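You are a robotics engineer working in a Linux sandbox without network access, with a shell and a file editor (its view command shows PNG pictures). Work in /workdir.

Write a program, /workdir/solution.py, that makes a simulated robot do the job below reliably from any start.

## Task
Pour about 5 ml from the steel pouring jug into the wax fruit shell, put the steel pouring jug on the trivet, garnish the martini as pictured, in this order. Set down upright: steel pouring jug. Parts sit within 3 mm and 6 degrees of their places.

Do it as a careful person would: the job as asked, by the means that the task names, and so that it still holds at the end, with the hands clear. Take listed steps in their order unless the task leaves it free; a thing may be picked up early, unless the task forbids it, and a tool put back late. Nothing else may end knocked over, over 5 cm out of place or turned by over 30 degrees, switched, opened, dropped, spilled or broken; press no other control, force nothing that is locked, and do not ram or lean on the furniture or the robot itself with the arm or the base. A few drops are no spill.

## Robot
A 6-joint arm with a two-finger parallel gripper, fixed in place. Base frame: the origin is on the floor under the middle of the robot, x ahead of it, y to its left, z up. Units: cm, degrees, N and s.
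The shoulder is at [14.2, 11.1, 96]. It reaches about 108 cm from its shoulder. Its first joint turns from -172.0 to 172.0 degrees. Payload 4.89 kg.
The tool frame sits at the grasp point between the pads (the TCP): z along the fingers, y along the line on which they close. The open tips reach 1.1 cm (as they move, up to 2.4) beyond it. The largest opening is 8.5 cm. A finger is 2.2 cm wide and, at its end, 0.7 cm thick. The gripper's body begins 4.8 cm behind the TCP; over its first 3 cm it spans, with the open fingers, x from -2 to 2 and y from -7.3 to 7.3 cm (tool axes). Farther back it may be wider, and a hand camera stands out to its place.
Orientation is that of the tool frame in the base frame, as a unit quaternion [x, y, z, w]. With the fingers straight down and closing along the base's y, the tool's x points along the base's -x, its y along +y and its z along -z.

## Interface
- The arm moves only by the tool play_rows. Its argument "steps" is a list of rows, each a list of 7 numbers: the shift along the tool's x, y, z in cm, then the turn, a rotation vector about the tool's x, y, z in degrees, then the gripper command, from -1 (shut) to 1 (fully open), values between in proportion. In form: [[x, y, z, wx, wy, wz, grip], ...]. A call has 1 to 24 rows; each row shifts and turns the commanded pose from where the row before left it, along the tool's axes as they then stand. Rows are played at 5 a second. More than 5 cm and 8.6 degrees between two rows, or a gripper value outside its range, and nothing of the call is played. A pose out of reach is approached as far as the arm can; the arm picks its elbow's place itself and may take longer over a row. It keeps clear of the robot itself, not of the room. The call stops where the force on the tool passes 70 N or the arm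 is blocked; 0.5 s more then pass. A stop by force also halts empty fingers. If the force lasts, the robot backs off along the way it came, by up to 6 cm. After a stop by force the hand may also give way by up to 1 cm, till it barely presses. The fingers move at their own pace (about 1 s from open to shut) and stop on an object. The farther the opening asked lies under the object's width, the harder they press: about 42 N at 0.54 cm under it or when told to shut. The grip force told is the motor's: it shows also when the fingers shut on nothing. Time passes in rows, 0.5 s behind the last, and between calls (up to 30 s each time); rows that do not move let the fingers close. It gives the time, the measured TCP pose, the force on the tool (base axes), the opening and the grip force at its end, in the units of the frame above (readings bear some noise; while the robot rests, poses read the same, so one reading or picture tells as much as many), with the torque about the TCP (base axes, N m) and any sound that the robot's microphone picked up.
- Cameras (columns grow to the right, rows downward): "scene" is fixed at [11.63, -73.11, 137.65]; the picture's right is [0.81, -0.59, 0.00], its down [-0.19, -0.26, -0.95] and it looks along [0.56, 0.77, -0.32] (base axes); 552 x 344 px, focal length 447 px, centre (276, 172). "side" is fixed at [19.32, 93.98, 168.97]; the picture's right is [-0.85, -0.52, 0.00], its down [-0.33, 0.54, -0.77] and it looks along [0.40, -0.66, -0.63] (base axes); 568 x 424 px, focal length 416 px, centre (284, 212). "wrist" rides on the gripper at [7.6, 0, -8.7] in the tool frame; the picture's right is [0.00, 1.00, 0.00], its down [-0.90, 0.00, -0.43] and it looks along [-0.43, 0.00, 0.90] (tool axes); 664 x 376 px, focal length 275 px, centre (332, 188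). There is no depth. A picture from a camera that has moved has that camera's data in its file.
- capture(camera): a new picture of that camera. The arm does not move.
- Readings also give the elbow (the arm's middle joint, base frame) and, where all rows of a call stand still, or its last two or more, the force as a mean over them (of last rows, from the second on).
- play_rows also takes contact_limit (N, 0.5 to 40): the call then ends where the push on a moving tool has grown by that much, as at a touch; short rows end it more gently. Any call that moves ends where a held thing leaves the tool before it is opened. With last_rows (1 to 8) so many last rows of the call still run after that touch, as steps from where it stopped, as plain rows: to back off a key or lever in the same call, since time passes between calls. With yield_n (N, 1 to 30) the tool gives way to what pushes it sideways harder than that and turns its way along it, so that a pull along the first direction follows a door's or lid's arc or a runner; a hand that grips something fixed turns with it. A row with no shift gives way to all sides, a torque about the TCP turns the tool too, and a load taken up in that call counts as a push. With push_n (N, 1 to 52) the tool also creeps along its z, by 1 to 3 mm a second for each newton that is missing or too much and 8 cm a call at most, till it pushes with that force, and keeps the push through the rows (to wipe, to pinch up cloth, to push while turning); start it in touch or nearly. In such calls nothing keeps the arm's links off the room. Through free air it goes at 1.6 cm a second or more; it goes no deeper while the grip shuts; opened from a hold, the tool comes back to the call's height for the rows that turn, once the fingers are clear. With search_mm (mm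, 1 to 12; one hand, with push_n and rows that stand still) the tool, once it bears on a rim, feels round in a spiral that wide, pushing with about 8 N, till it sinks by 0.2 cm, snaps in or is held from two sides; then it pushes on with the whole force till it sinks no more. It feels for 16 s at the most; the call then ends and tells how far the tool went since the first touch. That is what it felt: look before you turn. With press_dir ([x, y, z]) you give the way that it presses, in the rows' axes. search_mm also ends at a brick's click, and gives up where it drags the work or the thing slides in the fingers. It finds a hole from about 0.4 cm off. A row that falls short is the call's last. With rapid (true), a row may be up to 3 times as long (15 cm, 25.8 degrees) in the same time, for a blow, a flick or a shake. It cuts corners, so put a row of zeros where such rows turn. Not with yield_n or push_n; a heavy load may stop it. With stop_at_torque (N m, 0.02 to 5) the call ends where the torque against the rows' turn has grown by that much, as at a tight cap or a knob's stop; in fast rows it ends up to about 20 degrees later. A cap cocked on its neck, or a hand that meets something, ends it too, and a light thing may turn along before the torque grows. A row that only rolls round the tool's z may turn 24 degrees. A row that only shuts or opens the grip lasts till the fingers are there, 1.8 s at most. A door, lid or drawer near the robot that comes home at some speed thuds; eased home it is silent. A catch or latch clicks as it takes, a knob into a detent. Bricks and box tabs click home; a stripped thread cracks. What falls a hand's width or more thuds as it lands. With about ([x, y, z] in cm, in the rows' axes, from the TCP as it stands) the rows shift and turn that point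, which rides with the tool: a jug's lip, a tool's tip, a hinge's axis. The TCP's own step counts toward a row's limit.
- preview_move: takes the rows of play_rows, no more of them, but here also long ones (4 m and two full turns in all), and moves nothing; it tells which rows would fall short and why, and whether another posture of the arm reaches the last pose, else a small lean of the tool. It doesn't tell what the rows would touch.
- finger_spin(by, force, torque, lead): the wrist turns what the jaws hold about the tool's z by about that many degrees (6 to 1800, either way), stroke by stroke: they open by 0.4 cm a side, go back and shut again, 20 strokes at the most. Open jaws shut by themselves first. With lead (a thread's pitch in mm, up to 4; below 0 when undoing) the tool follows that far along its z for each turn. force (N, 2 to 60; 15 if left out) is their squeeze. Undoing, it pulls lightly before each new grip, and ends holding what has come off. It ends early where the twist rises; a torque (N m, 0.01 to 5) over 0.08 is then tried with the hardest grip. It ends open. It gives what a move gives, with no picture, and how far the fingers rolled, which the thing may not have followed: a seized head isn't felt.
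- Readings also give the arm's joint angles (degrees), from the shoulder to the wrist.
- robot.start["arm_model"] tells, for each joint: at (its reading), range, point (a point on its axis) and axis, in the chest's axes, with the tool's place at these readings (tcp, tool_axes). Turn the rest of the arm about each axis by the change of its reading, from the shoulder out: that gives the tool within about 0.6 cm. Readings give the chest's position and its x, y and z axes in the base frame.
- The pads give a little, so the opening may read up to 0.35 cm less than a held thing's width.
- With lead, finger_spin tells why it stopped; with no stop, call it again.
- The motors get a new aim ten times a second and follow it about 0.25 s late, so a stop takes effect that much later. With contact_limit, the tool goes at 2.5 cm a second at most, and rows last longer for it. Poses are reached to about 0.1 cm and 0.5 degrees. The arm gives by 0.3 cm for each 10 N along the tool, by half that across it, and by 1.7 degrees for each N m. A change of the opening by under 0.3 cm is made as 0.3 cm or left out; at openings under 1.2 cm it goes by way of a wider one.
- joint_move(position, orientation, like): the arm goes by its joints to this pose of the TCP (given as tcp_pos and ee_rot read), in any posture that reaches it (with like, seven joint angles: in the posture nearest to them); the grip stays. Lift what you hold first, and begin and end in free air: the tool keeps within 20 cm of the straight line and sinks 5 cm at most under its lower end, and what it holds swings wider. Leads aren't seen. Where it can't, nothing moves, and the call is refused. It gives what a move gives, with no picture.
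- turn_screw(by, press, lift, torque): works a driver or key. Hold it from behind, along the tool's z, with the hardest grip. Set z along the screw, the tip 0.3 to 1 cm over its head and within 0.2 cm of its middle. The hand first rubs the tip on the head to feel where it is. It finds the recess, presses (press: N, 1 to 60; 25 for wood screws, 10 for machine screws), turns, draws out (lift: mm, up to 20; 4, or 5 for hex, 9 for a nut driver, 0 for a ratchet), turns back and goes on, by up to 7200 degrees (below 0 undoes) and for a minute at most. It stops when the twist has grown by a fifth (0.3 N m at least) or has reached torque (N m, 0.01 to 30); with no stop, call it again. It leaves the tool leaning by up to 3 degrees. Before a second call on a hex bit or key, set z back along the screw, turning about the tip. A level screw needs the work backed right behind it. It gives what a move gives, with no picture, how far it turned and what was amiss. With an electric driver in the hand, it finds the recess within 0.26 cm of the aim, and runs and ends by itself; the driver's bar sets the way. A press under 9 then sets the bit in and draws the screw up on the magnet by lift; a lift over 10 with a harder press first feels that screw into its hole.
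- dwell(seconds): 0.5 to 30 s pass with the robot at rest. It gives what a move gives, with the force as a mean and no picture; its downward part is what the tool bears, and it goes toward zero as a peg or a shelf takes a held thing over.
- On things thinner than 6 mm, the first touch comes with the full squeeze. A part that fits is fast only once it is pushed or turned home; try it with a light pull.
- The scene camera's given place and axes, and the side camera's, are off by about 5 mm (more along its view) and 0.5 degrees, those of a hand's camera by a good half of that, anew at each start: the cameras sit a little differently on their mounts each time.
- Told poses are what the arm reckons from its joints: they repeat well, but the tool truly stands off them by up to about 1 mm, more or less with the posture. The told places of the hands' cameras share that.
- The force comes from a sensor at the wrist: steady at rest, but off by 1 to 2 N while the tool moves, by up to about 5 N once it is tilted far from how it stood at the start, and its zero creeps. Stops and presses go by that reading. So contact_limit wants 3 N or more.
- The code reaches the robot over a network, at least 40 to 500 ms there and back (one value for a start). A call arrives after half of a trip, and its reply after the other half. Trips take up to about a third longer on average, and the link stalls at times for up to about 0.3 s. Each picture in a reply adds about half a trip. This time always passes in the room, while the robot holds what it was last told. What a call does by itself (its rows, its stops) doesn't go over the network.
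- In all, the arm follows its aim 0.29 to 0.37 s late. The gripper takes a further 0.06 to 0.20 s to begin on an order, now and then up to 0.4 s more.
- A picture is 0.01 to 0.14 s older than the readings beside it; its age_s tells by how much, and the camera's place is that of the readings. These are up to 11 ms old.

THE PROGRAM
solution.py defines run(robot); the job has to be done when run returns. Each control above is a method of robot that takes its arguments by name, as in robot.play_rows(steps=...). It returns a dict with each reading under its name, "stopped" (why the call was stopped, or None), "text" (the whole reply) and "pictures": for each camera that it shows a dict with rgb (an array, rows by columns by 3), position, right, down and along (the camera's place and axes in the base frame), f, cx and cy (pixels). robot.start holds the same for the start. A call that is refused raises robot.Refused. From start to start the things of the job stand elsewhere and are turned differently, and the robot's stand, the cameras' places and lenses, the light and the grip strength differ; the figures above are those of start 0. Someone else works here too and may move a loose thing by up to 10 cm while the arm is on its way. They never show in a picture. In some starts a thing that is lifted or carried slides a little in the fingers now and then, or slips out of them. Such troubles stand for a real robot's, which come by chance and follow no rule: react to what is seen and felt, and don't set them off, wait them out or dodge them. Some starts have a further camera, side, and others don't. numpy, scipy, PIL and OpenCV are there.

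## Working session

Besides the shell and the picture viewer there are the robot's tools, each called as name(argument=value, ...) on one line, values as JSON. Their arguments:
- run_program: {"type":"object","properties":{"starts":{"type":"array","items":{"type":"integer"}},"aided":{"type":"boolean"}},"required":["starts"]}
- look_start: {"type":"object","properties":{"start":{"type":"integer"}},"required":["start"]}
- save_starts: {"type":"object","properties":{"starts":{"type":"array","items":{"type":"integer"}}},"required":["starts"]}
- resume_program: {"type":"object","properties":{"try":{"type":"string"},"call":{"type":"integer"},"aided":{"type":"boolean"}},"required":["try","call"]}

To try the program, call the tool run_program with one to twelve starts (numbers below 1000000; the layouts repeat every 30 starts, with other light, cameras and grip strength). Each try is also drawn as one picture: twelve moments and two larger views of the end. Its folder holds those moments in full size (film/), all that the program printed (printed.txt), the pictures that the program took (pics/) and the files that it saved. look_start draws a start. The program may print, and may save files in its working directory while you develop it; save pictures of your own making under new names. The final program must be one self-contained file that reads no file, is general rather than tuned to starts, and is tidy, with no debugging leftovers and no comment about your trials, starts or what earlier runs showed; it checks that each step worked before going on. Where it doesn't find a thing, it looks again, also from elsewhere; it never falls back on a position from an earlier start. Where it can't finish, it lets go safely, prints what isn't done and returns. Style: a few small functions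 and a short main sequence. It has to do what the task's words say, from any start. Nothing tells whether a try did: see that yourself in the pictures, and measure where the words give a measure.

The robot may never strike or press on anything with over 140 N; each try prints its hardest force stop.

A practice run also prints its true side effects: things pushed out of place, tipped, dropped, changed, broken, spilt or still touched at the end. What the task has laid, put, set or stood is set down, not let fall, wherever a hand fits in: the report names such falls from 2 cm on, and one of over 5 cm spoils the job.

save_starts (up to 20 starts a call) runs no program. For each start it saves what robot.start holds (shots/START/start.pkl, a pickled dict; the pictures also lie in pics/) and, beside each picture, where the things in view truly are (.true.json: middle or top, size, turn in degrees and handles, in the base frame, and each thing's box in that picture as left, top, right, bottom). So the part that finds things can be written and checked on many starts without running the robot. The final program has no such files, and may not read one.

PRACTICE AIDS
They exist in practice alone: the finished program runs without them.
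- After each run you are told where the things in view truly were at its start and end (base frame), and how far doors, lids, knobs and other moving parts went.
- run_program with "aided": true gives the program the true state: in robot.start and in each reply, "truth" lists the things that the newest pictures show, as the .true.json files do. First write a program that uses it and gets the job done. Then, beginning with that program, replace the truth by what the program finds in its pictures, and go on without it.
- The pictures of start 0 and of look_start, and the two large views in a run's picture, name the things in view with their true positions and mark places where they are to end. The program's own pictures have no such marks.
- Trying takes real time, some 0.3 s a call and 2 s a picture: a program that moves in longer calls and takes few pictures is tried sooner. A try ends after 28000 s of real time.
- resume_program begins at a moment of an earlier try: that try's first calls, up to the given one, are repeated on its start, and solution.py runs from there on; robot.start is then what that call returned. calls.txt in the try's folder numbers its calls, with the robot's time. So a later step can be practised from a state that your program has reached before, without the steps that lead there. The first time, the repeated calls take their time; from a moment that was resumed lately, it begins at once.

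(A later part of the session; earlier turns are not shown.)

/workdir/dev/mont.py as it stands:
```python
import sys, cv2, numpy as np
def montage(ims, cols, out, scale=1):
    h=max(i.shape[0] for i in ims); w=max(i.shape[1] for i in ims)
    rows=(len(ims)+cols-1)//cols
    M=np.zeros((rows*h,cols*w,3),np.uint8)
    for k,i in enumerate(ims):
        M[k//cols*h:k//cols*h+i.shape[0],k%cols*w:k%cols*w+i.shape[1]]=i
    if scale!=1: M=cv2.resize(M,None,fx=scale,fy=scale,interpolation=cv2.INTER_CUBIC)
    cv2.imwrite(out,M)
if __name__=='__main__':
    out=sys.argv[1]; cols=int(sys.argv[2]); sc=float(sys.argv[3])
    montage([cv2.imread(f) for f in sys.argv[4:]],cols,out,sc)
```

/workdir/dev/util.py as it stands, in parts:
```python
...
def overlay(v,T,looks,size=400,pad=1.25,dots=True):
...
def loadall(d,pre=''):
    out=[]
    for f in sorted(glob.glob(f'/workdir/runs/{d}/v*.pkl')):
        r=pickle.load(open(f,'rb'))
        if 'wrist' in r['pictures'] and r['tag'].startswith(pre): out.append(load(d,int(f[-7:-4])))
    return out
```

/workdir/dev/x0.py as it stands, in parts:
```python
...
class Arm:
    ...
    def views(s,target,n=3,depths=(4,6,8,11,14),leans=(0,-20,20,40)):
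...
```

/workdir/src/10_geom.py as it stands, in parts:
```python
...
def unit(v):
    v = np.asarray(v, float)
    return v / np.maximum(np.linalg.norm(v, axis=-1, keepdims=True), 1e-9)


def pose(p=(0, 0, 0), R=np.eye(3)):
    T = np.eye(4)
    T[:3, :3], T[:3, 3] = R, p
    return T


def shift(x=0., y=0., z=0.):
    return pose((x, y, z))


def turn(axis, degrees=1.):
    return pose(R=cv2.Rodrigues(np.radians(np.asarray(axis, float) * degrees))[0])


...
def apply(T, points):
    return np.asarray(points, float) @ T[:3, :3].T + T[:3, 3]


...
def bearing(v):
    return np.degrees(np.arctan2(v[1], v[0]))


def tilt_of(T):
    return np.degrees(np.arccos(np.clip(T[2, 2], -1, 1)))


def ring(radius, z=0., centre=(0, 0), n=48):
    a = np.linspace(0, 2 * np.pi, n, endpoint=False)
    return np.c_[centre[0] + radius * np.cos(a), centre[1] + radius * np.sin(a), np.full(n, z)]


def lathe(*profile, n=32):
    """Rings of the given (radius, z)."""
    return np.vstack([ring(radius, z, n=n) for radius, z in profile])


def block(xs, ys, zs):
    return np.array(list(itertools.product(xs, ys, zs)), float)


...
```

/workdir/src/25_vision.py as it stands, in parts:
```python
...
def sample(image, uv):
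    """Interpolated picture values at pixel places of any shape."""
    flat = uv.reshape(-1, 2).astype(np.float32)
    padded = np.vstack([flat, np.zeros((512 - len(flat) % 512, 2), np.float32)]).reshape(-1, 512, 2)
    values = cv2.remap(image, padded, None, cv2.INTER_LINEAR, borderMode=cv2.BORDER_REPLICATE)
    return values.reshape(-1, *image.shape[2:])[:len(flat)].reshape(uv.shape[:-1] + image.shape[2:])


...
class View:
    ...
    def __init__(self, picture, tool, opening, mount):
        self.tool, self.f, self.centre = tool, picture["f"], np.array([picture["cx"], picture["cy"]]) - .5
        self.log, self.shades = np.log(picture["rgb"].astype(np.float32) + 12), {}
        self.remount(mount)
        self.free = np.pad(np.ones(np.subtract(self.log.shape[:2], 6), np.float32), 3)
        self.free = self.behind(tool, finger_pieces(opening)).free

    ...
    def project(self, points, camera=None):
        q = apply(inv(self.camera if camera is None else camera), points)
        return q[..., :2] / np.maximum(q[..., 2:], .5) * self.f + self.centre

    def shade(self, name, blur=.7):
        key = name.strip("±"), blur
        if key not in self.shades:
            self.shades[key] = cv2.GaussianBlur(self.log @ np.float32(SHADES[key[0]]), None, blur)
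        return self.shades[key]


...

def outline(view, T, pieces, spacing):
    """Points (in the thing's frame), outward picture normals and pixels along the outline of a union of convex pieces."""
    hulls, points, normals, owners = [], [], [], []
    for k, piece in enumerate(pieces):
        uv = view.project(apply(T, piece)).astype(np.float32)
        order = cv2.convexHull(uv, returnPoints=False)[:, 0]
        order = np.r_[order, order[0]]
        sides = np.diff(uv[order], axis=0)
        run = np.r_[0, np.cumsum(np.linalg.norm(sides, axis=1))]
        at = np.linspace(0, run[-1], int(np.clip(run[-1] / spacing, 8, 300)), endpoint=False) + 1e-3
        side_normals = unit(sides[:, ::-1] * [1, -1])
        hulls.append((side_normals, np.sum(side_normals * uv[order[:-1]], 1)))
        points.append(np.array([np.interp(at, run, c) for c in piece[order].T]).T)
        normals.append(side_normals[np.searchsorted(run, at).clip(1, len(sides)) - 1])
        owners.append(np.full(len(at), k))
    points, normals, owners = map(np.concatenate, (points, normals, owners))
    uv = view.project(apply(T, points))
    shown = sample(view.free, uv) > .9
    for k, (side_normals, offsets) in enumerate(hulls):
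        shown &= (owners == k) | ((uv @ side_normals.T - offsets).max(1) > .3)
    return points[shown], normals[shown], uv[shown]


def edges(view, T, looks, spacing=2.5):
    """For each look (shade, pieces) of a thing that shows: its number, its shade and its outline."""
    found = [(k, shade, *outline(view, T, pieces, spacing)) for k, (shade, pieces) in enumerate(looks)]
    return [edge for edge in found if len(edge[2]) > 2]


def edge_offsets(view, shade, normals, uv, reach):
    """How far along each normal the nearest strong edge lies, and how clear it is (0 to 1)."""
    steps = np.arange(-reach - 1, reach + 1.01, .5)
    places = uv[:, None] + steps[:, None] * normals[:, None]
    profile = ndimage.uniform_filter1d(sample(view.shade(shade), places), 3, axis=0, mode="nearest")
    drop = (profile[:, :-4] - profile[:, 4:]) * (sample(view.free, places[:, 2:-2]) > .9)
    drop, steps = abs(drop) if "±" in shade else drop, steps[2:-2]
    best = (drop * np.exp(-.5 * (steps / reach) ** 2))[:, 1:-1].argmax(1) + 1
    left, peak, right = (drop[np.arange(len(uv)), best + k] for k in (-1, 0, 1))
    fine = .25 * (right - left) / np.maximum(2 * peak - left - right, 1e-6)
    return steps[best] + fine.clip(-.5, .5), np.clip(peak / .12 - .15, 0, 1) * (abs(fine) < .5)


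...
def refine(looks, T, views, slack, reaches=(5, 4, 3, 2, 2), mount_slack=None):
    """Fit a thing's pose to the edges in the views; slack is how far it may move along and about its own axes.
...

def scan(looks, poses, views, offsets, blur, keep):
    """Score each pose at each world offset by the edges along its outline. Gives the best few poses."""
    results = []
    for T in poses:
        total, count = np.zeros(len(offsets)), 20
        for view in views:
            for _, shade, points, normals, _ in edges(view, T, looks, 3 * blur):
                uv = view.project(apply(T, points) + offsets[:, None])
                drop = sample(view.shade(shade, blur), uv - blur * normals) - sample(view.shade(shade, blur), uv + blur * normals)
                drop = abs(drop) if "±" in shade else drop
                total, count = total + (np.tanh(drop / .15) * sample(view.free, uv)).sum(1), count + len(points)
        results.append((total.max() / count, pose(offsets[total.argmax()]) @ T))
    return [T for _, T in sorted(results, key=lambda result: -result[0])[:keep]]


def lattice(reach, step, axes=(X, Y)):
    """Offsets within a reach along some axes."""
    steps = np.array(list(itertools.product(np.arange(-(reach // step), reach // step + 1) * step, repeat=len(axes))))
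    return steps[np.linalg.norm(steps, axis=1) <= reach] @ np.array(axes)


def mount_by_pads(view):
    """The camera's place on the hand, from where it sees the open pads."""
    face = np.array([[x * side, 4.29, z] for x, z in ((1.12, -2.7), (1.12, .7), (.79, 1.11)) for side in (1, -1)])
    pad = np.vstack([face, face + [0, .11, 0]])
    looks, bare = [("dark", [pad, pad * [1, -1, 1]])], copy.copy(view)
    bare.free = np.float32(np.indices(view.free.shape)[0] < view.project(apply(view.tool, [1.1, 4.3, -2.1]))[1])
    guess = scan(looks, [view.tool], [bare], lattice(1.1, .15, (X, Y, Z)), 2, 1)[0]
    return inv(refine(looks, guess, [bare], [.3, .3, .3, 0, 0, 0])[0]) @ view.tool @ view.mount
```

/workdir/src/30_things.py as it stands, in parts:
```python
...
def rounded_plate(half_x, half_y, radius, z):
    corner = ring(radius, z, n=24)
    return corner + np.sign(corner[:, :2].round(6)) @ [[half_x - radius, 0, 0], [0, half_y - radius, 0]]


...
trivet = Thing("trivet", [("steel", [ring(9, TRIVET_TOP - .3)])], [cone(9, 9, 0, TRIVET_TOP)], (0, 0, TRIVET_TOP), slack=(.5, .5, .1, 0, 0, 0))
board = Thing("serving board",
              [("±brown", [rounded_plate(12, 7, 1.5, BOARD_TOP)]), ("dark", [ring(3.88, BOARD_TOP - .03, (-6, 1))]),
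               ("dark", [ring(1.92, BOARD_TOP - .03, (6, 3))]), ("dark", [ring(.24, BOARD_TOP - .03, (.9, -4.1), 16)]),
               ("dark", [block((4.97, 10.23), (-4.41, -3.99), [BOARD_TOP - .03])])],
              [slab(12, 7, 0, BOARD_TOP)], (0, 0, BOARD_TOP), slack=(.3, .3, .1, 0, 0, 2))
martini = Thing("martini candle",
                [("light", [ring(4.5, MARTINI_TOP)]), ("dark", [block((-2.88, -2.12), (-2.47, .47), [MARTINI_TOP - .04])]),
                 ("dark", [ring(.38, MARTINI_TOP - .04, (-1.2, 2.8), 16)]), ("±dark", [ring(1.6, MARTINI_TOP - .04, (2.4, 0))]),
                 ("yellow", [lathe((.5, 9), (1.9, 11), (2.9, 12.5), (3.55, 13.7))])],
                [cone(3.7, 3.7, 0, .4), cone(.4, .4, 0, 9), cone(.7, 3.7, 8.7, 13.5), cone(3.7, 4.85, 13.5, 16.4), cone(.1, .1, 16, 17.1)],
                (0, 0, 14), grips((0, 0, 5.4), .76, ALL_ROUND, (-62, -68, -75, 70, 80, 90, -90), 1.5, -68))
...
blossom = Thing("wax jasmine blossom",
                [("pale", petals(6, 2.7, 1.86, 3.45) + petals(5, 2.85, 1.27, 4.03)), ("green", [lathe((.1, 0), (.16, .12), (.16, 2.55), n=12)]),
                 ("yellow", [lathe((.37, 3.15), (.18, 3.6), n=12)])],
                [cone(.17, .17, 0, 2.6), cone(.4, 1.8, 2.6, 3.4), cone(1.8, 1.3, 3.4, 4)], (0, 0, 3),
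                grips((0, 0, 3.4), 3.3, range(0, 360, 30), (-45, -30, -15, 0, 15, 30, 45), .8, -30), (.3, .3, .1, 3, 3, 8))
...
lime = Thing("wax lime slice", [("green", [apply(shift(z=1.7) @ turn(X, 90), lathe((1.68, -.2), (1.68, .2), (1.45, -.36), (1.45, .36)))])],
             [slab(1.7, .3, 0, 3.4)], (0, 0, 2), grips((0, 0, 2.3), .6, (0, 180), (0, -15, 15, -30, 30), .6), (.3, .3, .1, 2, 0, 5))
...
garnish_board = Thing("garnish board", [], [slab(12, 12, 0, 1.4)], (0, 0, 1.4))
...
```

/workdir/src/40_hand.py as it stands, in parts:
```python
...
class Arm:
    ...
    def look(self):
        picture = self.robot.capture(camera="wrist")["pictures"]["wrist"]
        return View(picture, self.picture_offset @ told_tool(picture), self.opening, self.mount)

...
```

View /workdir/dev/m.png

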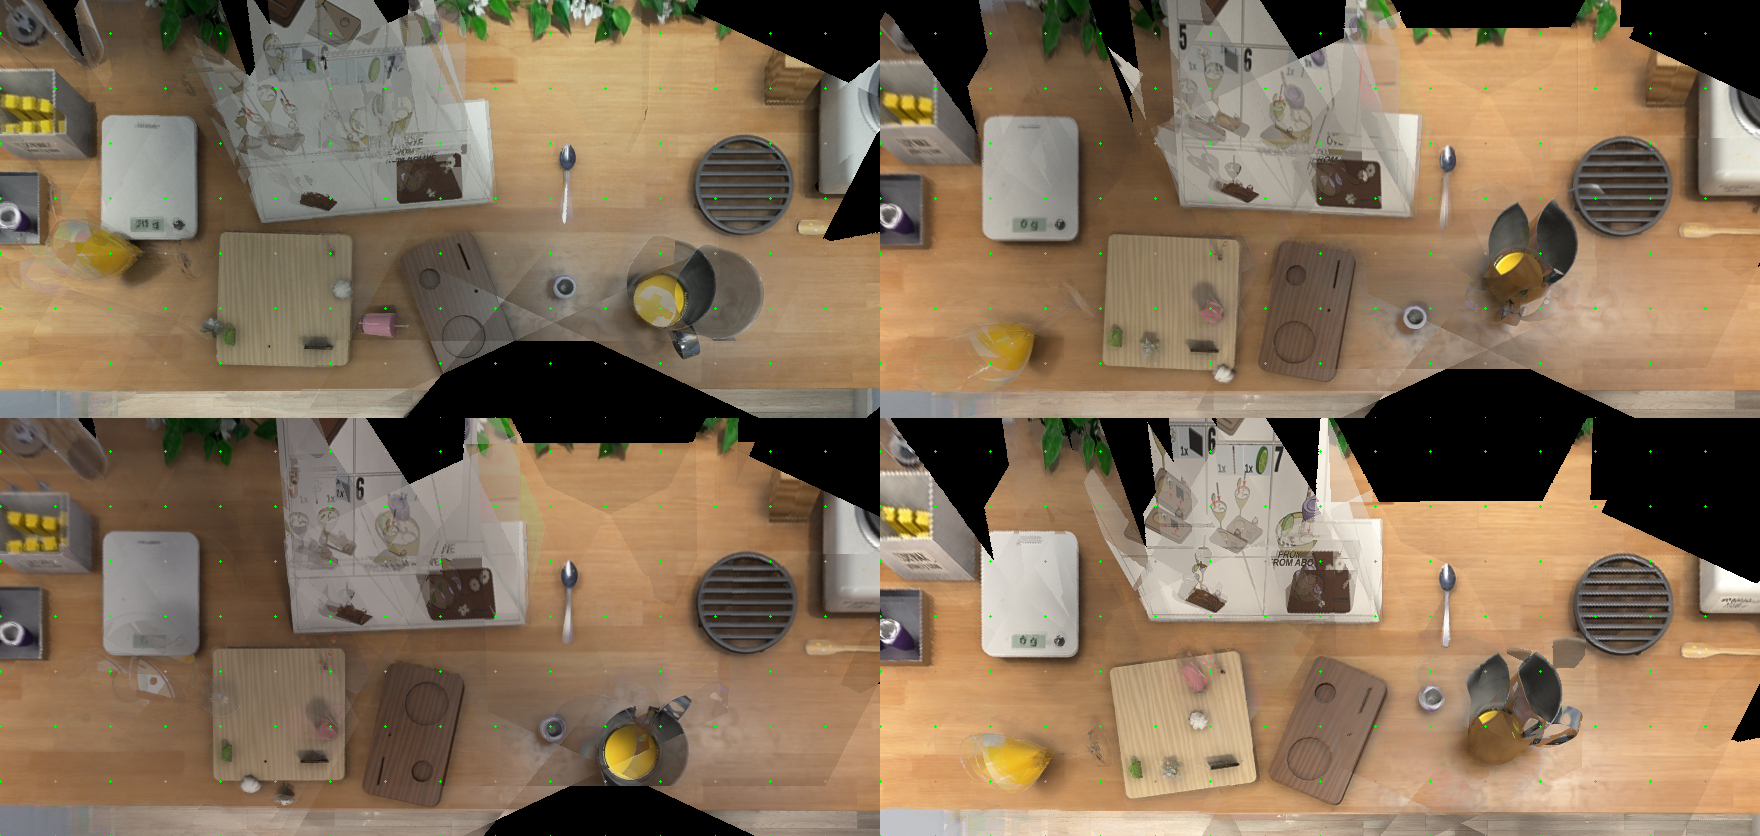

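```bash
cd /workdir; python - <<'E'
p='src/25_vision.py'; s=open(p).read()
s=s.replace('''self.log, self.shades = np.log(picture["rgb"].astype(np.float32) + 12), {}''','''self.log, self.shades, self.floor = np.log(picture["rgb"].astype(np.float32) + 12), {}, 0.''')
s=s.replace('key = name.strip("±"), blur','key = name.strip("±_"), blur')
s=s.replace('''def outline(view, T, pieces, spacing):
    """Points (in the thing's frame), outward picture normals and pixels along the outline of a union of convex pieces."""
    hulls, points, normals, owners = [], [], [], []
    for k, piece in enumerate(pieces):''','''def outline(view, T, pieces, spacing, covers=()):
    """Points (in the thing's frame), outward picture normals and pixels along the outline of a union of convex pieces."""
    hulls, points, normals, owners = [], [], [], []
    for k, piece in enumerate([*pieces, *covers]):''')
s=s.replace('''    shown = sample(view.free, uv) > .9
    for k, (side''','''    shown = (sample(view.free, uv) > .9) & (owners < len(pieces)) & (apply(T, points)[:, 2] > view.floor)
    for k, (side''')
s=s.replace('''    """For each look (shade, pieces) of a thing that shows: its number, its shade and its outline."""
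    found = [(k, shade, *outline(view, T, pieces, spacing)) for k, (shade, pieces) in enumerate(looks)]''','''    """For each look (shade, pieces) of a thing that shows: its number, its shade and its outline.

    A shade with ± may be stronger or weaker than its background; one with _ lies behind the first look."""
    found = [(k, shade, *outline(view, T, pieces, spacing, looks[0][1] * ("_" in shade))) for k, (shade, pieces) in enumerate(looks)]''')
s+='''

def spots(views, shade, radius, middle, reach, count):
    """The places around a middle, at its height, where a patch of a shade stands out most in the views."""
    cell = radius / 4
    grid = middle + np.dstack(np.meshgrid(*(np.arange(-r, r, cell) for r in reach), [0.]))
    total, weight = 0, .7
    for view in views:
        uv = view.project(grid)
        seen, value = sample(view.free, uv), sample(view.shade(shade, 1), uv)
        (inner, cover), (outer, around) = ([cv2.GaussianBlur(a, None, sigma) + 1e-6 for a in (value * seen, seen)] for sigma in (2.2, 6))
        total, weight = total + (cover > .7) * np.minimum(inner / cover - outer / around, .5), weight + (cover > .7)
    score = total / weight
    peaks = (score == ndimage.maximum_filter(score, 7)) & (score > .01)
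    return grid[peaks][np.argsort(-score[peaks])[:count]]
'''
open(p,'w').write(s)
E
cat > dev/f2.py <<'E'
exec(open('dev/util.py').read())
SP={jug:('steel',5,104),shell:('violet',2.1,91.7),trivet:('steel',9,91.5),board:('dark',8,91.8),garnish_board:('green',12,91.4),martini:('yellow',2.7,103.5),shot:('pink',2.2,94),swirl:('pale',1.6,92),blossom:('pale',1.6,92.5),sign:('dark',1.3,93),lime:('green',1.2,93),straw:('red',.6,96)}
import collections
R=collections.defaultdict(list)
for d in sorted(glob.glob('runs/016_*')):
    A=loadall(d[5:]); V=[v for v in A if v.tag in('survey','near')]; T=A[-1].truth; c=T['trivet'].get('top') or T['trivet']['centre']
    for th,(sh,r,z) in SP.items():
        if th is garnish_board: p=A[-1].r['poses'][th.name][:3,3]; t=dict(tilt=0)
        else:
            t=T[th.name]; p=np.array(t.get('centre') or t['top'])
        if th is jug: p=A[-1].r['poses'][th.name][:3,3]
        if th is martini and t['tilt']>10: z=94.5
        S=spots(V,sh,r,np.array([c[0]-16,c[1]+58,z]),(22,68),12) if th is not trivet else spots(V,sh,r,np.array([70,0,z]),(35,60),12)
        e=np.linalg.norm((S-p)[:,:2],axis=1); ok=np.flatnonzero(e<(6 if th is martini else max(r*.8,2)))
        R[th.name].append('%d(%.1f)'%(ok[0],e[ok[0]]) if len(ok) else '--')
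for k,v in R.items(): print('%-20s'%k,' '.join(v))
E
time python dev/f2.py
```

```text
steel pouring jug    1(2.2) 0(2.2) 0(2.2) 0(2.5) 3(3.9) 0(2.8) 0(1.7) 0(1.5) 0(3.2) 0(2.9) 0(1.9) 0(2.9)
wax fruit shell      -- 7(0.7) 7(1.2) 9(1.0) 9(1.1) 2(0.4) 3(0.6) 3(0.6) -- 8(0.8) 4(1.0) 11(0.9)
trivet               0(1.8) 0(5.6) 0(5.7) 1(1.8) 0(1.8) 0(6.0) 1(1.4) 1(5.0) 1(1.5) 0(2.3) 1(2.2) --
serving board        4(5.9) 2(5.9) 3(4.6) 3(4.8) 4(6.0) -- -- 2(4.5) -- -- 2(6.1) --
garnish board        3(9.1) 2(6.0) 2(8.6) 3(7.9) 3(5.4) 2(2.5) 0(3.5) 3(6.2) 3(3.7) 3(7.8) 3(5.5) 2(6.5)
martini candle       2(2.5) 0(2.2) 0(5.2) 0(5.1) 11(6.0) 6(3.9) -- 0(2.2) 0(4.7) 0(1.8) 0(3.0) 0(3.5)
shot glass candle    0(0.5) 1(1.4) 0(0.2) 0(0.8) 0(0.5) 0(1.9) 0(1.5) 0(0.8) 0(0.7) 0(1.1) 0(0.3) 0(0.7)
wax cream swirl      1(0.2) 0(0.4) 1(0.4) -- 0(0.5) 2(0.2) 0(0.9) 3(0.2) 9(0.2) 6(0.6) 1(0.2) 11(0.6)
wax jasmine blossom  -- -- -- -- -- 9(1.8) -- -- -- -- -- --
name sign            3(1.4) 1(1.9) 3(0.8) 2(1.4) 2(0.8) 3(0.9) 2(0.1) 3(0.8) 4(0.6) 2(1.2) 3(0.5) 3(1.2)
wax lime slice       0(0.0) 0(0.2) 0(0.2) 0(0.2) 0(0.3) 0(0.4) 0(0.5) 0(0.3) 0(0.4) 0(0.7) 0(0.3) 0(0.3)
striped wax straw    1(0.4) 1(1.3) 0(0.3) 0(0.5) 0(0.8) 0(0.9) 0(0.4) 4(1.3) 0(0.5) 0(1.5) 0(1.0) 0(0.4)
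real	0m8.638s
user	0m8.461s
sys	0m0.491s
```

```bash
cd /workdir; python - <<'E'
p='src/25_vision.py'; s=open(p).read()
s=s[:s.index('\n\ndef spots(')]
a=s.index('def outline('); b=s.index('def edge_offsets(')
s=s[:a]+'''def outline(view, T, pieces, spacing, covers):
    """Points (in the thing's frame), outward picture normals and pixels along the outline of a union of convex pieces."""
    hulls, points, normals, owners = [], [], [], []
    for k, piece in enumerate([*pieces, *covers]):
        uv = view.project(apply(T, piece)).astype(np.float32)
        order = cv2.convexHull(uv, returnPoints=False)[:, 0]
        order = np.r_[order, order[0]]
        sides = np.diff(uv[order], axis=0)
        run = np.r_[0, np.cumsum(np.linalg.norm(sides, axis=1))]
        at = np.linspace(0, run[-1], int(np.clip(run[-1] / spacing, 8, 300)), endpoint=False) + 1e-3
        side_normals = unit(sides[:, ::-1] * [1, -1])
        hulls.append((side_normals, np.sum(side_normals * uv[order[:-1]], 1)))
        points.append(np.array([np.interp(at, run, c) for c in piece[order].T]).T)
        normals.append(side_normals[np.searchsorted(run, at).clip(1, len(sides)) - 1])
        owners.append(np.full(len(at), k))
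    points, normals, owners = map(np.concatenate, (points, normals, owners))
    uv = view.project(apply(T, points))
    shown = (owners < len(pieces)) & (apply(T, points)[:, 2] > view.floor)
    for k, (side_normals, offsets) in enumerate(hulls):
        shown &= (owners == k) | ((uv @ side_normals.T - offsets).max(1) > .3)
    return points[shown], normals[shown], uv[shown]


def edges(view, T, looks, spacing=2.5, masked=True):
    """For each look (shade, pieces) of a thing that shows: its number, its shade and its outline.

    A shade with ± may be stronger or weaker than its background; one with _ lies behind the first look."""
    for k, (shade, pieces) in enumerate(looks):
        found = outline(view, T, pieces, spacing, looks[0][1] * ("_" in shade))
        shown = sample(view.free, found[2]) > (.9 if masked else -1)
        if shown.sum() > 2:
            yield k, shade, *(part[shown] for part in found)


'''+s[b:]
a=s.index('def scan('); b=s.index('def lattice(')
s=s[:a]+'''def scan(looks, T, views, offsets, blur):
    """Score a pose at each world offset by the edges along its outline. Gives the best score and pose."""
    total, count = np.zeros((2, len(offsets)))
    for view in views:
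        if sample(view.free, view.project(apply(T, looks[0][1][0]).mean(0) + offsets)).any() or len(views) < 4:
            for _, shade, points, normals, _ in edges(view, T, looks, 3 * blur, masked=False):
                uv, image = view.project(apply(T, points) + offsets[:, None]), view.shade(shade, blur * .7)
                drop, seen = sample(image, uv - blur * normals) - sample(image, uv + blur * normals), sample(view.free, uv)
                total += (np.tanh((abs(drop) - .03 if "±" in shade else drop) / .15) * seen).sum(1)
                count += seen.sum(1) * .8 + .2 * len(points)
    scores = total / (count + 15)
    return scores.max(), pose(offsets[scores.argmax()]) @ T


def best(scored, count=1):
    return sorted(scored, key=lambda pair: -pair[0])[:count]


'''+s[b:]
s=s.replace("guess = scan(looks, [view.tool], [bare], lattice(1.1, .15, (X, Y, Z)), 2, 1)[0]","guess = scan(looks, view.tool, [bare], lattice(1.1, .15, (X, Y, Z)), 2)[1]")
open(p,'w').write(s)
E
cat > dev/f2.py <<'E'
exec(open('dev/util.py').read())
def ball(r,z): return lathe(*[(r*np.sin(a),z-r*np.cos(a)) for a in np.radians([20,55,90,125,160])],n=16)
up=lambda zs,ys=(0,):[shift(z=z)@turn(Z,y) for z in zs for y in ys]
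lying=lambda mid,h:[shift(z=h)@turn(Z,y)@turn(Y,86)@shift(z=-mid) for y in range(0,360,30)]
SP={jug:([('steel',[ring(5.2,15.5)])],up([0]),3,.6),
 shell:([('pale',[lathe((1.6,.2),(2.1,1.5),(2.1,2))]),('dark',[ring(1.4,2.07)])],up([0]),1.5,.4),
 trivet:(trivet.looks,up([0]),4,1),
 board:([('dark',board.looks[0][1])],up([0],range(0,180,12)),5,1.3),
 garnish_board:([('green',[rounded_plate(12,12,1,1.4)])],up([0],range(-24,25,8)),5,1.3),
 martini:([('yellow',[lathe((.5,9),(1.9,11),(2.9,12.5),(3.55,13.7))])],up([1.4])+lying(12,4.5),3,.8),
 shot:([('pink',[lathe((1.79,.82),(2.08,5.7))])],up([1.4])+lying(3.3,2)[:6],3,.7),
 swirl:([('pale',[lathe((1.6,0),(1.6,.85),(.3,2))])],up([.7,1.4]),2,.4),
 blossom:([('pale',[ball(1.3,0)])],up([1.4,2.5,3.6]),2,.4),
 sign:([('dark',[block((-2.5,2.5),(-.15,.15),(1,4))])],up([.4],range(0,180,30)),2,.4),
 lime:([('green',lime.looks[0][1])],up([.7],range(0,180,30)),2,.4),
 straw:([('red',[lathe((.29,1.2),(.29,8),n=8)])],up([.2]),1.5,.3)}
import collections
R=collections.defaultdict(list); TT=collections.Counter()
for d in sorted(glob.glob('runs/016_*')):
    A=loadall(d[5:]); V=[v for v in A if v.tag in('survey','near')]; T=A[-1].truth; c=T['trivet'].get('top') or T['trivet']['centre']; G=A[-1].r['poses'][garnish_board.name][:3,3]
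    for th,(L,P,blur,step) in SP.items():
        if sys.argv[1:] and not any(a in th.name for a in sys.argv[1:]): continue
        t0=time.time()
        if th is garnish_board: p=G; t=dict(tilt=0)
        else:
            t=T[th.name]; p=np.array(t.get('centre') or t['top'])
        if th is jug: p=A[-1].r['poses'][th.name][:3,3]
        if th in(jug,shell,trivet,board,garnish_board): tiles=[(x,y) for x in range(38,95,14) for y in range(-42,75,14)]; W=V[:4]; rr=10
        else: tiles=G[:2]+lattice(28 if th is martini else 20,9)[:,:2]; W=V[2:]; rr=6.4
        off=lattice(rr,step)
        S=best([best([scan(L,shift(x,y,90)@Q,W,off,blur) for Q in P])[0] for x,y in tiles],12)
        C=np.array([apply(Q,[0,0,8.5 if th is martini else 4.2 if th is shot else 0]) for _,Q in S]); sc=np.array([s for s,_ in S])
        e=np.linalg.norm((C-p)[:,:2],axis=1); good=e<(3 if th in (martini,board,garnish_board) else 2); ok=np.flatnonzero(good)
        R[th.name].append('%d(%.1f %2d/%2d)'%(ok[0],e[ok[0]],100*sc[ok[0]],100*sc[~good][0]) if len(ok) else '--'); TT[th.name]+=time.time()-t0
for k,v in R.items(): print('%-10s %.1fs'%(k[-10:],TT[k]/12),' '.join(v))
E
time python dev/f2.py
```

```text
ouring jug 0.2s 0(0.3 55/32) 0(0.3 63/27) 0(0.2 51/29) 0(0.4 59/30) 0(0.3 39/30) 0(0.2 64/29) 0(0.6 55/31) 0(1.0 76/29) 0(0.2 53/32) 0(0.5 59/29) 0(0.3 59/30) 0(0.2 52/26)
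ruit shell 0.7s 0(0.5 56/33) 0(0.2 60/29) 0(0.0 65/34) 0(0.1 66/32) 0(0.2 63/34) 0(0.1 59/30) 0(0.6 75/33) 0(0.3 58/30) 0(0.6 53/41) 0(0.4 57/26) 0(0.4 84/27) 0(0.3 68/34)
trivet     0.1s 0(0.7 73/54) 0(0.7 50/37) 0(0.7 61/38) 0(0.7 58/37) 0(0.7 71/40) 0(0.7 52/31) 0(1.6 54/33) 0(0.7 54/43) 0(0.7 75/35) 0(0.7 62/38) 0(1.6 47/32) 0(0.7 50/31)
ving board 1.6s 6(1.8 39/48) 0(1.7 52/43) 0(2.1 45/42) 0(2.0 49/44) 0(1.3 50/48) 4(1.7 41/42) 0(2.3 51/46) 0(2.2 58/44) -- 0(1.2 42/42) 0(2.3 44/42) --
nish board 0.9s 0(1.1 21/17) 0(0.5 20/17) 0(0.4 21/15) 0(0.4 24/18) 0(0.6 21/15) 0(0.9 20/19) 0(0.7 21/18) 1(0.4 17/18) 0(0.8 25/20) 0(0.9 16/15) 0(0.6 20/18) 0(1.0 19/19)
ini candle 1.1s -- 4(0.5 27/33) -- -- 4(1.4 24/29) 6(1.8 21/30) -- 4(0.7 26/37) -- 0(0.8 44/29) 0(2.7 51/33) 7(2.1 24/59)
ass candle 0.3s 0(0.4 53/24) 0(0.3 60/29) 0(0.3 57/21) 0(0.4 57/13) 0(0.2 64/12) -- -- 0(0.2 58/13) -- 0(0.5 54/12) 0(0.3 57/18) 0(0.3 56/13)
ream swirl 0.2s 0(0.1 65/38) 0(0.2 42/41) 0(0.3 40/37) 0(0.2 56/39) 0(0.5 53/33) 0(0.3 58/40) 0(0.8 40/40) 0(0.0 60/41) 0(0.1 56/37) 0(0.6 62/39) 0(0.3 72/35) 0(0.1 63/40)
ne blossom 0.2s -- 1(1.2 39/41) 1(0.3 40/41) 2(0.4 42/54) -- -- -- 4(0.9 37/56) 0(1.0 51/50) 2(0.3 50/62) 2(1.5 37/63) 2(0.8 42/56)
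name sign  0.5s 0(0.2 61/46) 0(0.6 70/40) 0(0.2 64/42) 0(0.2 66/56) 0(0.3 74/47) 0(0.1 63/58) 0(0.3 67/48) 0(0.1 67/56) 0(0.1 64/54) 0(0.1 68/39) 0(0.3 69/60) 0(0.3 68/56)
lime slice 0.4s 0(0.2 70/21) 0(0.4 72/25) 0(0.1 72/13) 0(0.2 72/21) 0(0.5 68/22) 0(0.4 67/16) 0(0.4 66/17) 0(0.0 67/15) 0(0.2 72/17) 0(0.4 69/14) 0(0.4 67/20) 0(0.1 72/16)
 wax straw 0.1s 0(0.1 31/14) 0(0.3 47/15) 0(0.1 38/15) 0(0.0 50/11) 0(0.2 37/14) 0(0.3 45/14) 0(0.1 54/13) 0(0.2 26/11) 0(0.2 46/15) 0(0.1 39/13) 0(0.1 41/15) 0(0.1 46/13)
real	1m19.945s
user	1m19.896s
sys	0m0.184s
```

```bash
cd /workdir; cat > dev/f3.py <<'E'
exec(open('dev/util.py').read())
SIDE=[("yellow", [lathe((.5, 9), (1.9, 11), (2.9, 12.5), (3.55, 13.7))]),("pale",[lathe((3.55,13.7),(4.5,15.9))])]
martini.looks[-1]=('_yellow',martini.looks[-1][1])
blossom.looks=[blossom.looks[0],('_green',blossom.looks[1][1]),blossom.looks[2]]
CFG={martini:([0,86],range(0,360,12),[0]),shot:([0,86],[0],[0]),swirl:([0,35],(0,15,30),(0,22)),blossom:([0,43,65],range(0,60,15),(0,20,40))}
th=[t for t in CFG if sys.argv[1] in t.name][0]; tilts,turns,rolls=CFG[th]; ims=[]
for d in sorted(glob.glob('runs/016_*')):
    V=loadall(d[5:],th.name); t=V[-1].truth[th.name]; t0=time.time()
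    c=np.array(t['centre'])+[.4,-.3,.3]; mid=np.array([0,0,t['size'][2]/2]); res=[]
    for tilt in tilts:
        L=SIDE if th is martini and tilt else th.looks
        P=[pose(c)@turn(Z,h)@turn(Y,tilt)@turn(Z,r)@pose(-mid) for h in (range(0,360,20) if tilt else turns) for r in (rolls if tilt else [0])]
        off=lattice(1.1,.35,(X,Y,Z))
        for s0,T in best([scan(L,T,V,off,3) for T in P],3):
            T,s=refine(L,T,V,[.4,.4,.4,*([6,6] if tilt or th is blossom else th.slack[3:5]),8*bool(th.slack[5]) if L is not SIDE else 0],(7,5,4,3,2,2)); res.append((s,T,L,s0,tilt))
    res=best(res,9); s,T,L,s0,tilt=res[0]
    print(d[9:],'tilt',t['tilt'],'fit %.0f'%tilt_of(T),'err',(apply(T,mid)-t['centre']).round(2),'yaw',t['yaw'],round(bearing(T[:3,0])),' '.join('%d:%d/%d'%(r[4],100*r[0],100*r[3]) for r in res),'%.1fs'%(time.time()-t0))
    ims+=[overlay(v,T,L,220,1.2) for v in V[:2]]
montage(ims,8,'dev/m.png',1)
E
python dev/f3.py blossom
```

```text
start10 tilt 65 fit 64 err [-0.02 -0.02  0.03] yaw -161.0 -12 65:45/33 65:45/27 43:44/20 65:43/32 43:37/23 43:36/23 0:12/16 0:8/14 0:7/13 3.3s
start12 tilt 43 fit 44 err [ 0.09 -0.17  0.06] yaw -91.0 -31 43:48/24 43:46/25 43:46/22 65:31/28 65:28/24 65:25/24 0:15/16 0:15/16 0:14/15 3.3s
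start17 tilt 0 fit 0 err [-0.07 -0.07  0.07] yaw -93.0 27 0:75/59 0:74/38 0:74/21 43:26/35 43:25/36 43:23/32 65:21/28 65:20/30 65:17/22 3.3s
start20 tilt 0 fit 0 err [-0.09 -0.13  0.1 ] yaw -82.0 38 0:68/38 0:67/40 43:34/39 43:25/36 43:23/34 65:22/32 65:22/30 65:20/23 0:13/16 2.7s
start23 tilt 65 fit 65 err [ 0.17 -0.03 -0.02] yaw -106.0 -106 43:83/26 65:83/34 65:82/33 43:82/29 65:65/43 43:18/25 0:11/9 0:10/6 0:9/6 2.9s
start25 tilt 43 fit 43 err [ 0.06 -0.04  0.14] yaw -119.0 3 43:42/32 43:41/36 65:21/22 0:19/24 43:18/24 65:18/18 0:17/20 0:16/18 65:12/18 2.4s
start26 tilt 65 fit 65 err [-0.01 -0.02  0.02] yaw 70.0 -161 65:69/38 65:69/38 43:68/22 43:24/22 43:24/20 65:23/25 0:12/10 0:11/5 0:8/9 2.1s
start3 tilt 43 fit 43 err [ 0.01 -0.08  0.03] yaw -140.0 -19 43:52/31 43:51/29 43:51/44 0:23/32 0:20/17 0:19/22 65:18/24 65:18/18 65:17/22 2.4s
start4 tilt 43 fit 42 err [-0.06  0.04  0.24] yaw -126.0 -1 43:54/43 43:52/40 43:49/39 65:38/29 65:35/32 65:23/29 0:17/13 0:15/19 0:13/18 2.1s
start5 tilt 0 fit 1 err [-0.08 -0.01 -0.01] yaw 41.0 40 0:70/48 0:69/64 0:65/19 43:28/46 43:27/48 43:25/45 65:24/35 65:20/27 65:19/23 2.3s
start7 tilt 65 fit 64 err [ 0.07  0.05 -0.08] yaw -80.0 -118 65:53/25 65:51/35 65:45/33 43:22/17 43:20/15 43:16/14 0:8/10 0:8/6 0:8/7 3.3s
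start9 tilt 43 fit 42 err [ 0.08 -0.04  0.11] yaw -114.0 7 43:51/41 43:51/33 43:51/31 0:22/29 65:21/21 65:20/20 0:18/16 65:18/20 0:15/23 3.3s
```

View /workdir/dev/m.png

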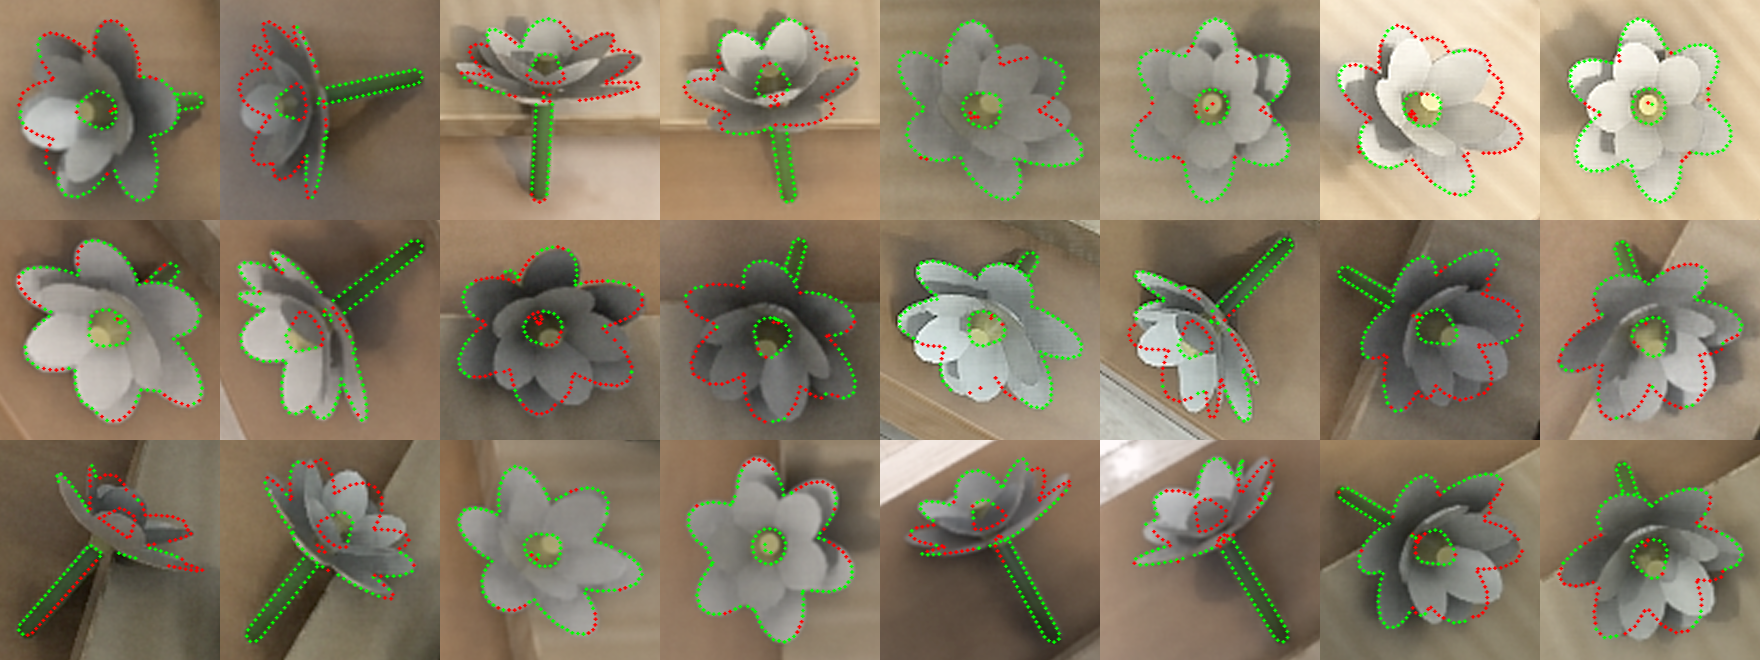

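```bash
cd /workdir; python - <<'E'
s=open('dev/f3.py').read()
s=s.replace("th=[t for","exec(sys.argv[2] if sys.argv[2:] else '')\nth=[t for")
s=s.replace("""' '.join('%d:%d/%d'%(r[4],100*r[0],100*r[3]) for r in res)""","""' '.join('%d:%d'%(r[4],100*r[0]) for r in res[:6])""")
open('dev/f3.py','w').write(s)
E
python dev/f3.py blossom "SHADES['pale']=(-1.1,0,1.3)" & (sleep 1; python dev/f3.py swirl "SHADES['pale']=(-1.1,0,1.3)" > /tmp/a); wait; cat /tmp/a; python dev/f3.py swirl > /tmp/a &  python dev/f3.py shot; wait; cat /tmp/a; python dev/f3.py martini
```

```text
start10 tilt 65 fit 64 err [-0.02 -0.04 -0.01] yaw -161.0 -109 43:53 65:52 65:51 43:50 65:49 43:48 3.1s
start12 tilt 43 fit 43 err [ 0.08 -0.16  0.08] yaw -91.0 29 43:50 43:50 43:49 65:32 65:28 65:25 2.9s
start17 tilt 0 fit 0 err [-0.07 -0.07  0.07] yaw -93.0 27 0:81 0:81 0:81 43:30 43:27 43:23 3.3s
start20 tilt 0 fit 0 err [-0.09 -0.13  0.1 ] yaw -82.0 38 0:71 0:70 43:39 43:26 43:26 65:22 2.5s
start23 tilt 65 fit 65 err [ 0.17 -0.03 -0.01] yaw -106.0 -106 65:83 43:83 43:82 65:82 65:67 43:19 2.1s
start25 tilt 43 fit 43 err [ 0.07 -0.05  0.12] yaw -119.0 2 43:51 43:51 65:50 43:50 65:20 0:20 2.1s
start26 tilt 65 fit 65 err [-0.01 -0.02  0.02] yaw 70.0 -161 65:70 65:70 65:70 43:70 43:23 43:22 2.1s
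start3 tilt 43 fit 43 err [ 0.01 -0.09  0.03] yaw -140.0 -19 65:65 43:64 65:64 65:63 43:63 43:62 2.3s
start4 tilt 43 fit 42 err [-0.05  0.04  0.25] yaw -126.0 -4 43:58 43:56 43:51 65:36 65:35 65:29 3.2s
start5 tilt 0 fit 1 err [-0.07 -0.01 -0.02] yaw 41.0 40 0:69 0:69 0:62 43:32 43:29 43:24 2.2s
start7 tilt 65 fit 64 err [ 0.07  0.05 -0.07] yaw -80.0 -119 65:51 65:50 43:45 65:45 43:22 43:21 2.8s
start9 tilt 43 fit 42 err [ 0.08 -0.03  0.11] yaw -114.0 7 43:59 65:59 43:58 43:58 65:31 0:23 2.7s
start10 tilt 0 fit 4 err [-0.1  -0.    0.12] yaw -55.0 -145 35:91 0:90 0:89 35:89 0:87 35:58 0.6s
start12 tilt 34 fit 32 err [ 0.04 -0.2   0.08] yaw -19.0 -64 35:83 35:83 35:82 0:38 0:38 0:25 0.8s
start17 tilt 41 fit 40 err [-0.09 -0.04  0.05] yaw 38.0 162 35:87 35:87 35:86 0:36 0:32 0:23 0.8s
start20 tilt 0 fit 1 err [-0.01 -0.09  0.12] yaw 19.0 -71 35:94 0:93 35:93 0:92 0:92 35:38 0.7s
start23 tilt 43 fit 42 err [ 0.16 -0.12  0.11] yaw 166.0 -137 35:85 35:79 35:79 0:33 0:24 0:24 0.7s
start25 tilt 0 fit 0 err [ 0.01 -0.08  0.15] yaw 67.0 21 0:67 0:67 0:67 35:40 35:38 35:32 0.7s
start26 tilt 33 fit 32 err [0.01 0.02 0.08] yaw -119.0 -66 35:85 35:84 35:84 0:37 0:33 0:28 0.6s
start3 tilt 0 fit 3 err [-0.03 -0.15  0.03] yaw 11.0 -34 35:82 0:82 0:81 0:80 35:79 35:41 0.6s
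start4 tilt 0 fit 0 err [0.01 0.11 0.15] yaw -3.0 42 0:88 35:86 0:86 35:85 35:84 0:84 0.7s
start5 tilt 0 fit 4 err [-0.11 -0.07  0.13] yaw 101.0 -171 35:72 0:69 0:69 35:68 0:65 35:60 0.5s
start7 tilt 31 fit 27 err [ 0.05 -0.02  0.12] yaw 151.0 -158 35:65 35:62 35:59 0:40 0:37 0:17 0.6s
start9 tilt 0 fit 0 err [ 0.07 -0.01  0.13] yaw -8.0 -8 0:76 35:76 0:75 0:74 35:74 35:72 0.6s
start10 tilt 0 fit 0 err [-0.03 -0.02 -0.14] yaw 6.0 0 0:35 86:9 86:7 86:6 0.2s
start12 tilt 0 fit 0 err [ 0.04 -0.18 -0.02] yaw 102.0 0 0:31 86:13 86:11 86:11 0.2s
start17 tilt 0 fit 0 err [-0.1   0.02 -0.08] yaw -112.0 0 0:40 86:8 86:8 86:5 0.3s
start20 tilt 0 fit 0 err [-0.02 -0.03  0.2 ] yaw -153.0 0 0:31 86:9 86:8 86:5 0.3s
start23 tilt 0 fit 0 err [ 0.17 -0.09 -0.04] yaw -116.0 0 0:36 86:10 86:8 86:7 0.3s
start25 tilt 86 fit 85 err [-0.01  0.03  0.08] yaw -165.0 -61 86:31 86:31 86:7 0:5 0.3s
start26 tilt 86 fit 87 err [-0.06  0.06  0.05] yaw -179.0 -78 86:39 86:36 86:5 0:4 0.3s
start3 tilt 0 fit 0 err [ 0.03 -0.06 -0.14] yaw -70.0 0 0:34 86:8 86:7 86:7 0.3s
start4 tilt 86 fit 86 err [0.   0.11 0.09] yaw -4.0 -80 86:44 86:44 86:10 0:5 0.3s
start5 tilt 0 fit 0 err [-0.03  0.02 -0.24] yaw 171.0 0 0:30 86:9 86:7 86:6 0.3s
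start7 tilt 0 fit 0 err [ 0.02 -0.04 -0.02] yaw 73.0 0 0:31 86:10 86:8 86:7 0.3s
start9 tilt 0 fit 0 err [-0.02 -0.01 -0.1 ] yaw 105.0 0 0:27 86:9 86:9 86:6 0.3s
start10 tilt 0 fit 4 err [-0.1  -0.    0.12] yaw -55.0 -145 35:91 0:90 0:89 35:89 0:89 35:66 0.7s
start12 tilt 34 fit 32 err [ 0.05 -0.2   0.07] yaw -19.0 -116 35:85 35:84 35:82 0:43 0:39 0:28 0.7s
start17 tilt 41 fit 40 err [-0.08 -0.04  0.05] yaw 38.0 162 35:88 35:87 35:87 0:35 0:33 0:18 0.7s
start20 tilt 0 fit 0 err [-0.   -0.09  0.12] yaw 19.0 19 0:93 35:93 35:93 0:92 0:91 35:43 0.7s
start23 tilt 43 fit 42 err [ 0.16 -0.12  0.1 ] yaw 166.0 -137 35:84 35:84 35:82 0:34 0:28 0:22 0.8s
start25 tilt 0 fit 0 err [ 0.01 -0.08  0.13] yaw 67.0 21 0:74 0:73 0:71 35:45 35:43 35:31 0.5s
start26 tilt 33 fit 32 err [0.01 0.01 0.07] yaw -119.0 -66 35:86 35:86 35:86 0:35 0:32 0:28 0.7s
start3 tilt 0 fit 2 err [-0.02 -0.13  0.03] yaw 11.0 56 35:84 0:81 0:81 0:80 35:48 35:34 0.7s
start4 tilt 0 fit 0 err [0.01 0.11 0.15] yaw -3.0 42 0:88 35:87 0:87 35:86 0:86 35:85 0.5s
start5 tilt 0 fit 0 err [-0.07 -0.03  0.1 ] yaw 101.0 10 0:72 0:71 0:69 35:68 35:62 35:36 0.8s
start7 tilt 31 fit 28 err [ 0.05 -0.04  0.1 ] yaw 151.0 -158 35:67 35:66 35:62 0:39 0:20 0:18 0.8s
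start9 tilt 0 fit 0 err [ 0.07 -0.01  0.13] yaw -8.0 37 0:79 35:79 0:78 0:78 35:75 35:74 0.8s
start10 tilt 0 fit 0 err [-0.04 -0.05  0.09] yaw 163.0 164 0:53 0:53 0:36 86:10 86:5 86:5 0.6s
start12 tilt 0 fit 0 err [ 0.11 -0.26 -0.12] yaw 11.0 11 0:52 0:51 0:37 86:11 86:11 86:11 0.5s
start17 tilt 86 fit 88 err [-0.57 -0.2   0.44] yaw -126.0 120 86:30 86:22 86:17 0:9 0:9 0:8 0.6s
start20 tilt 86 fit 86 err [0.18 0.08 0.08] yaw 173.0 119 86:39 86:33 86:18 0:11 0:11 0:11 0.7s
start23 tilt 0 fit 1 err [ 0.25 -0.19  0.08] yaw -13.0 -15 0:58 0:58 0:57 86:10 86:6 86:5 0.7s
start25 tilt 0 fit 1 err [ 0.   -0.01  0.12] yaw 78.0 78 0:55 0:55 0:55 86:9 86:7 86:7 0.9s
start26 tilt 0 fit 0 err [-0.05 -0.02  0.  ] yaw 73.0 73 0:61 0:61 0:60 86:11 86:10 86:7 0.9s
start3 tilt 0 fit 0 err [ 0.02 -0.08 -0.05] yaw -88.0 -90 0:53 0:53 0:53 86:6 86:6 86:5 0.9s
start4 tilt 86 fit 85 err [0.4  0.39 0.03] yaw -3.0 99 86:36 86:27 0:12 0:12 0:12 86:10 0.8s
start5 tilt 0 fit 0 err [-0.04  0.12 -0.08] yaw -81.0 -84 0:50 0:47 0:32 86:11 86:8 86:7 0.7s
start7 tilt 86 fit 85 err [0.06 0.06 0.05] yaw 21.0 100 86:31 86:29 86:16 0:7 0:6 0:6 0.5s
start9 tilt 86 fit 87 err [ 0.15 -0.    0.11] yaw -9.0 101 86:37 86:24 0:12 86:12 0:10 0:9 0.7s
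```

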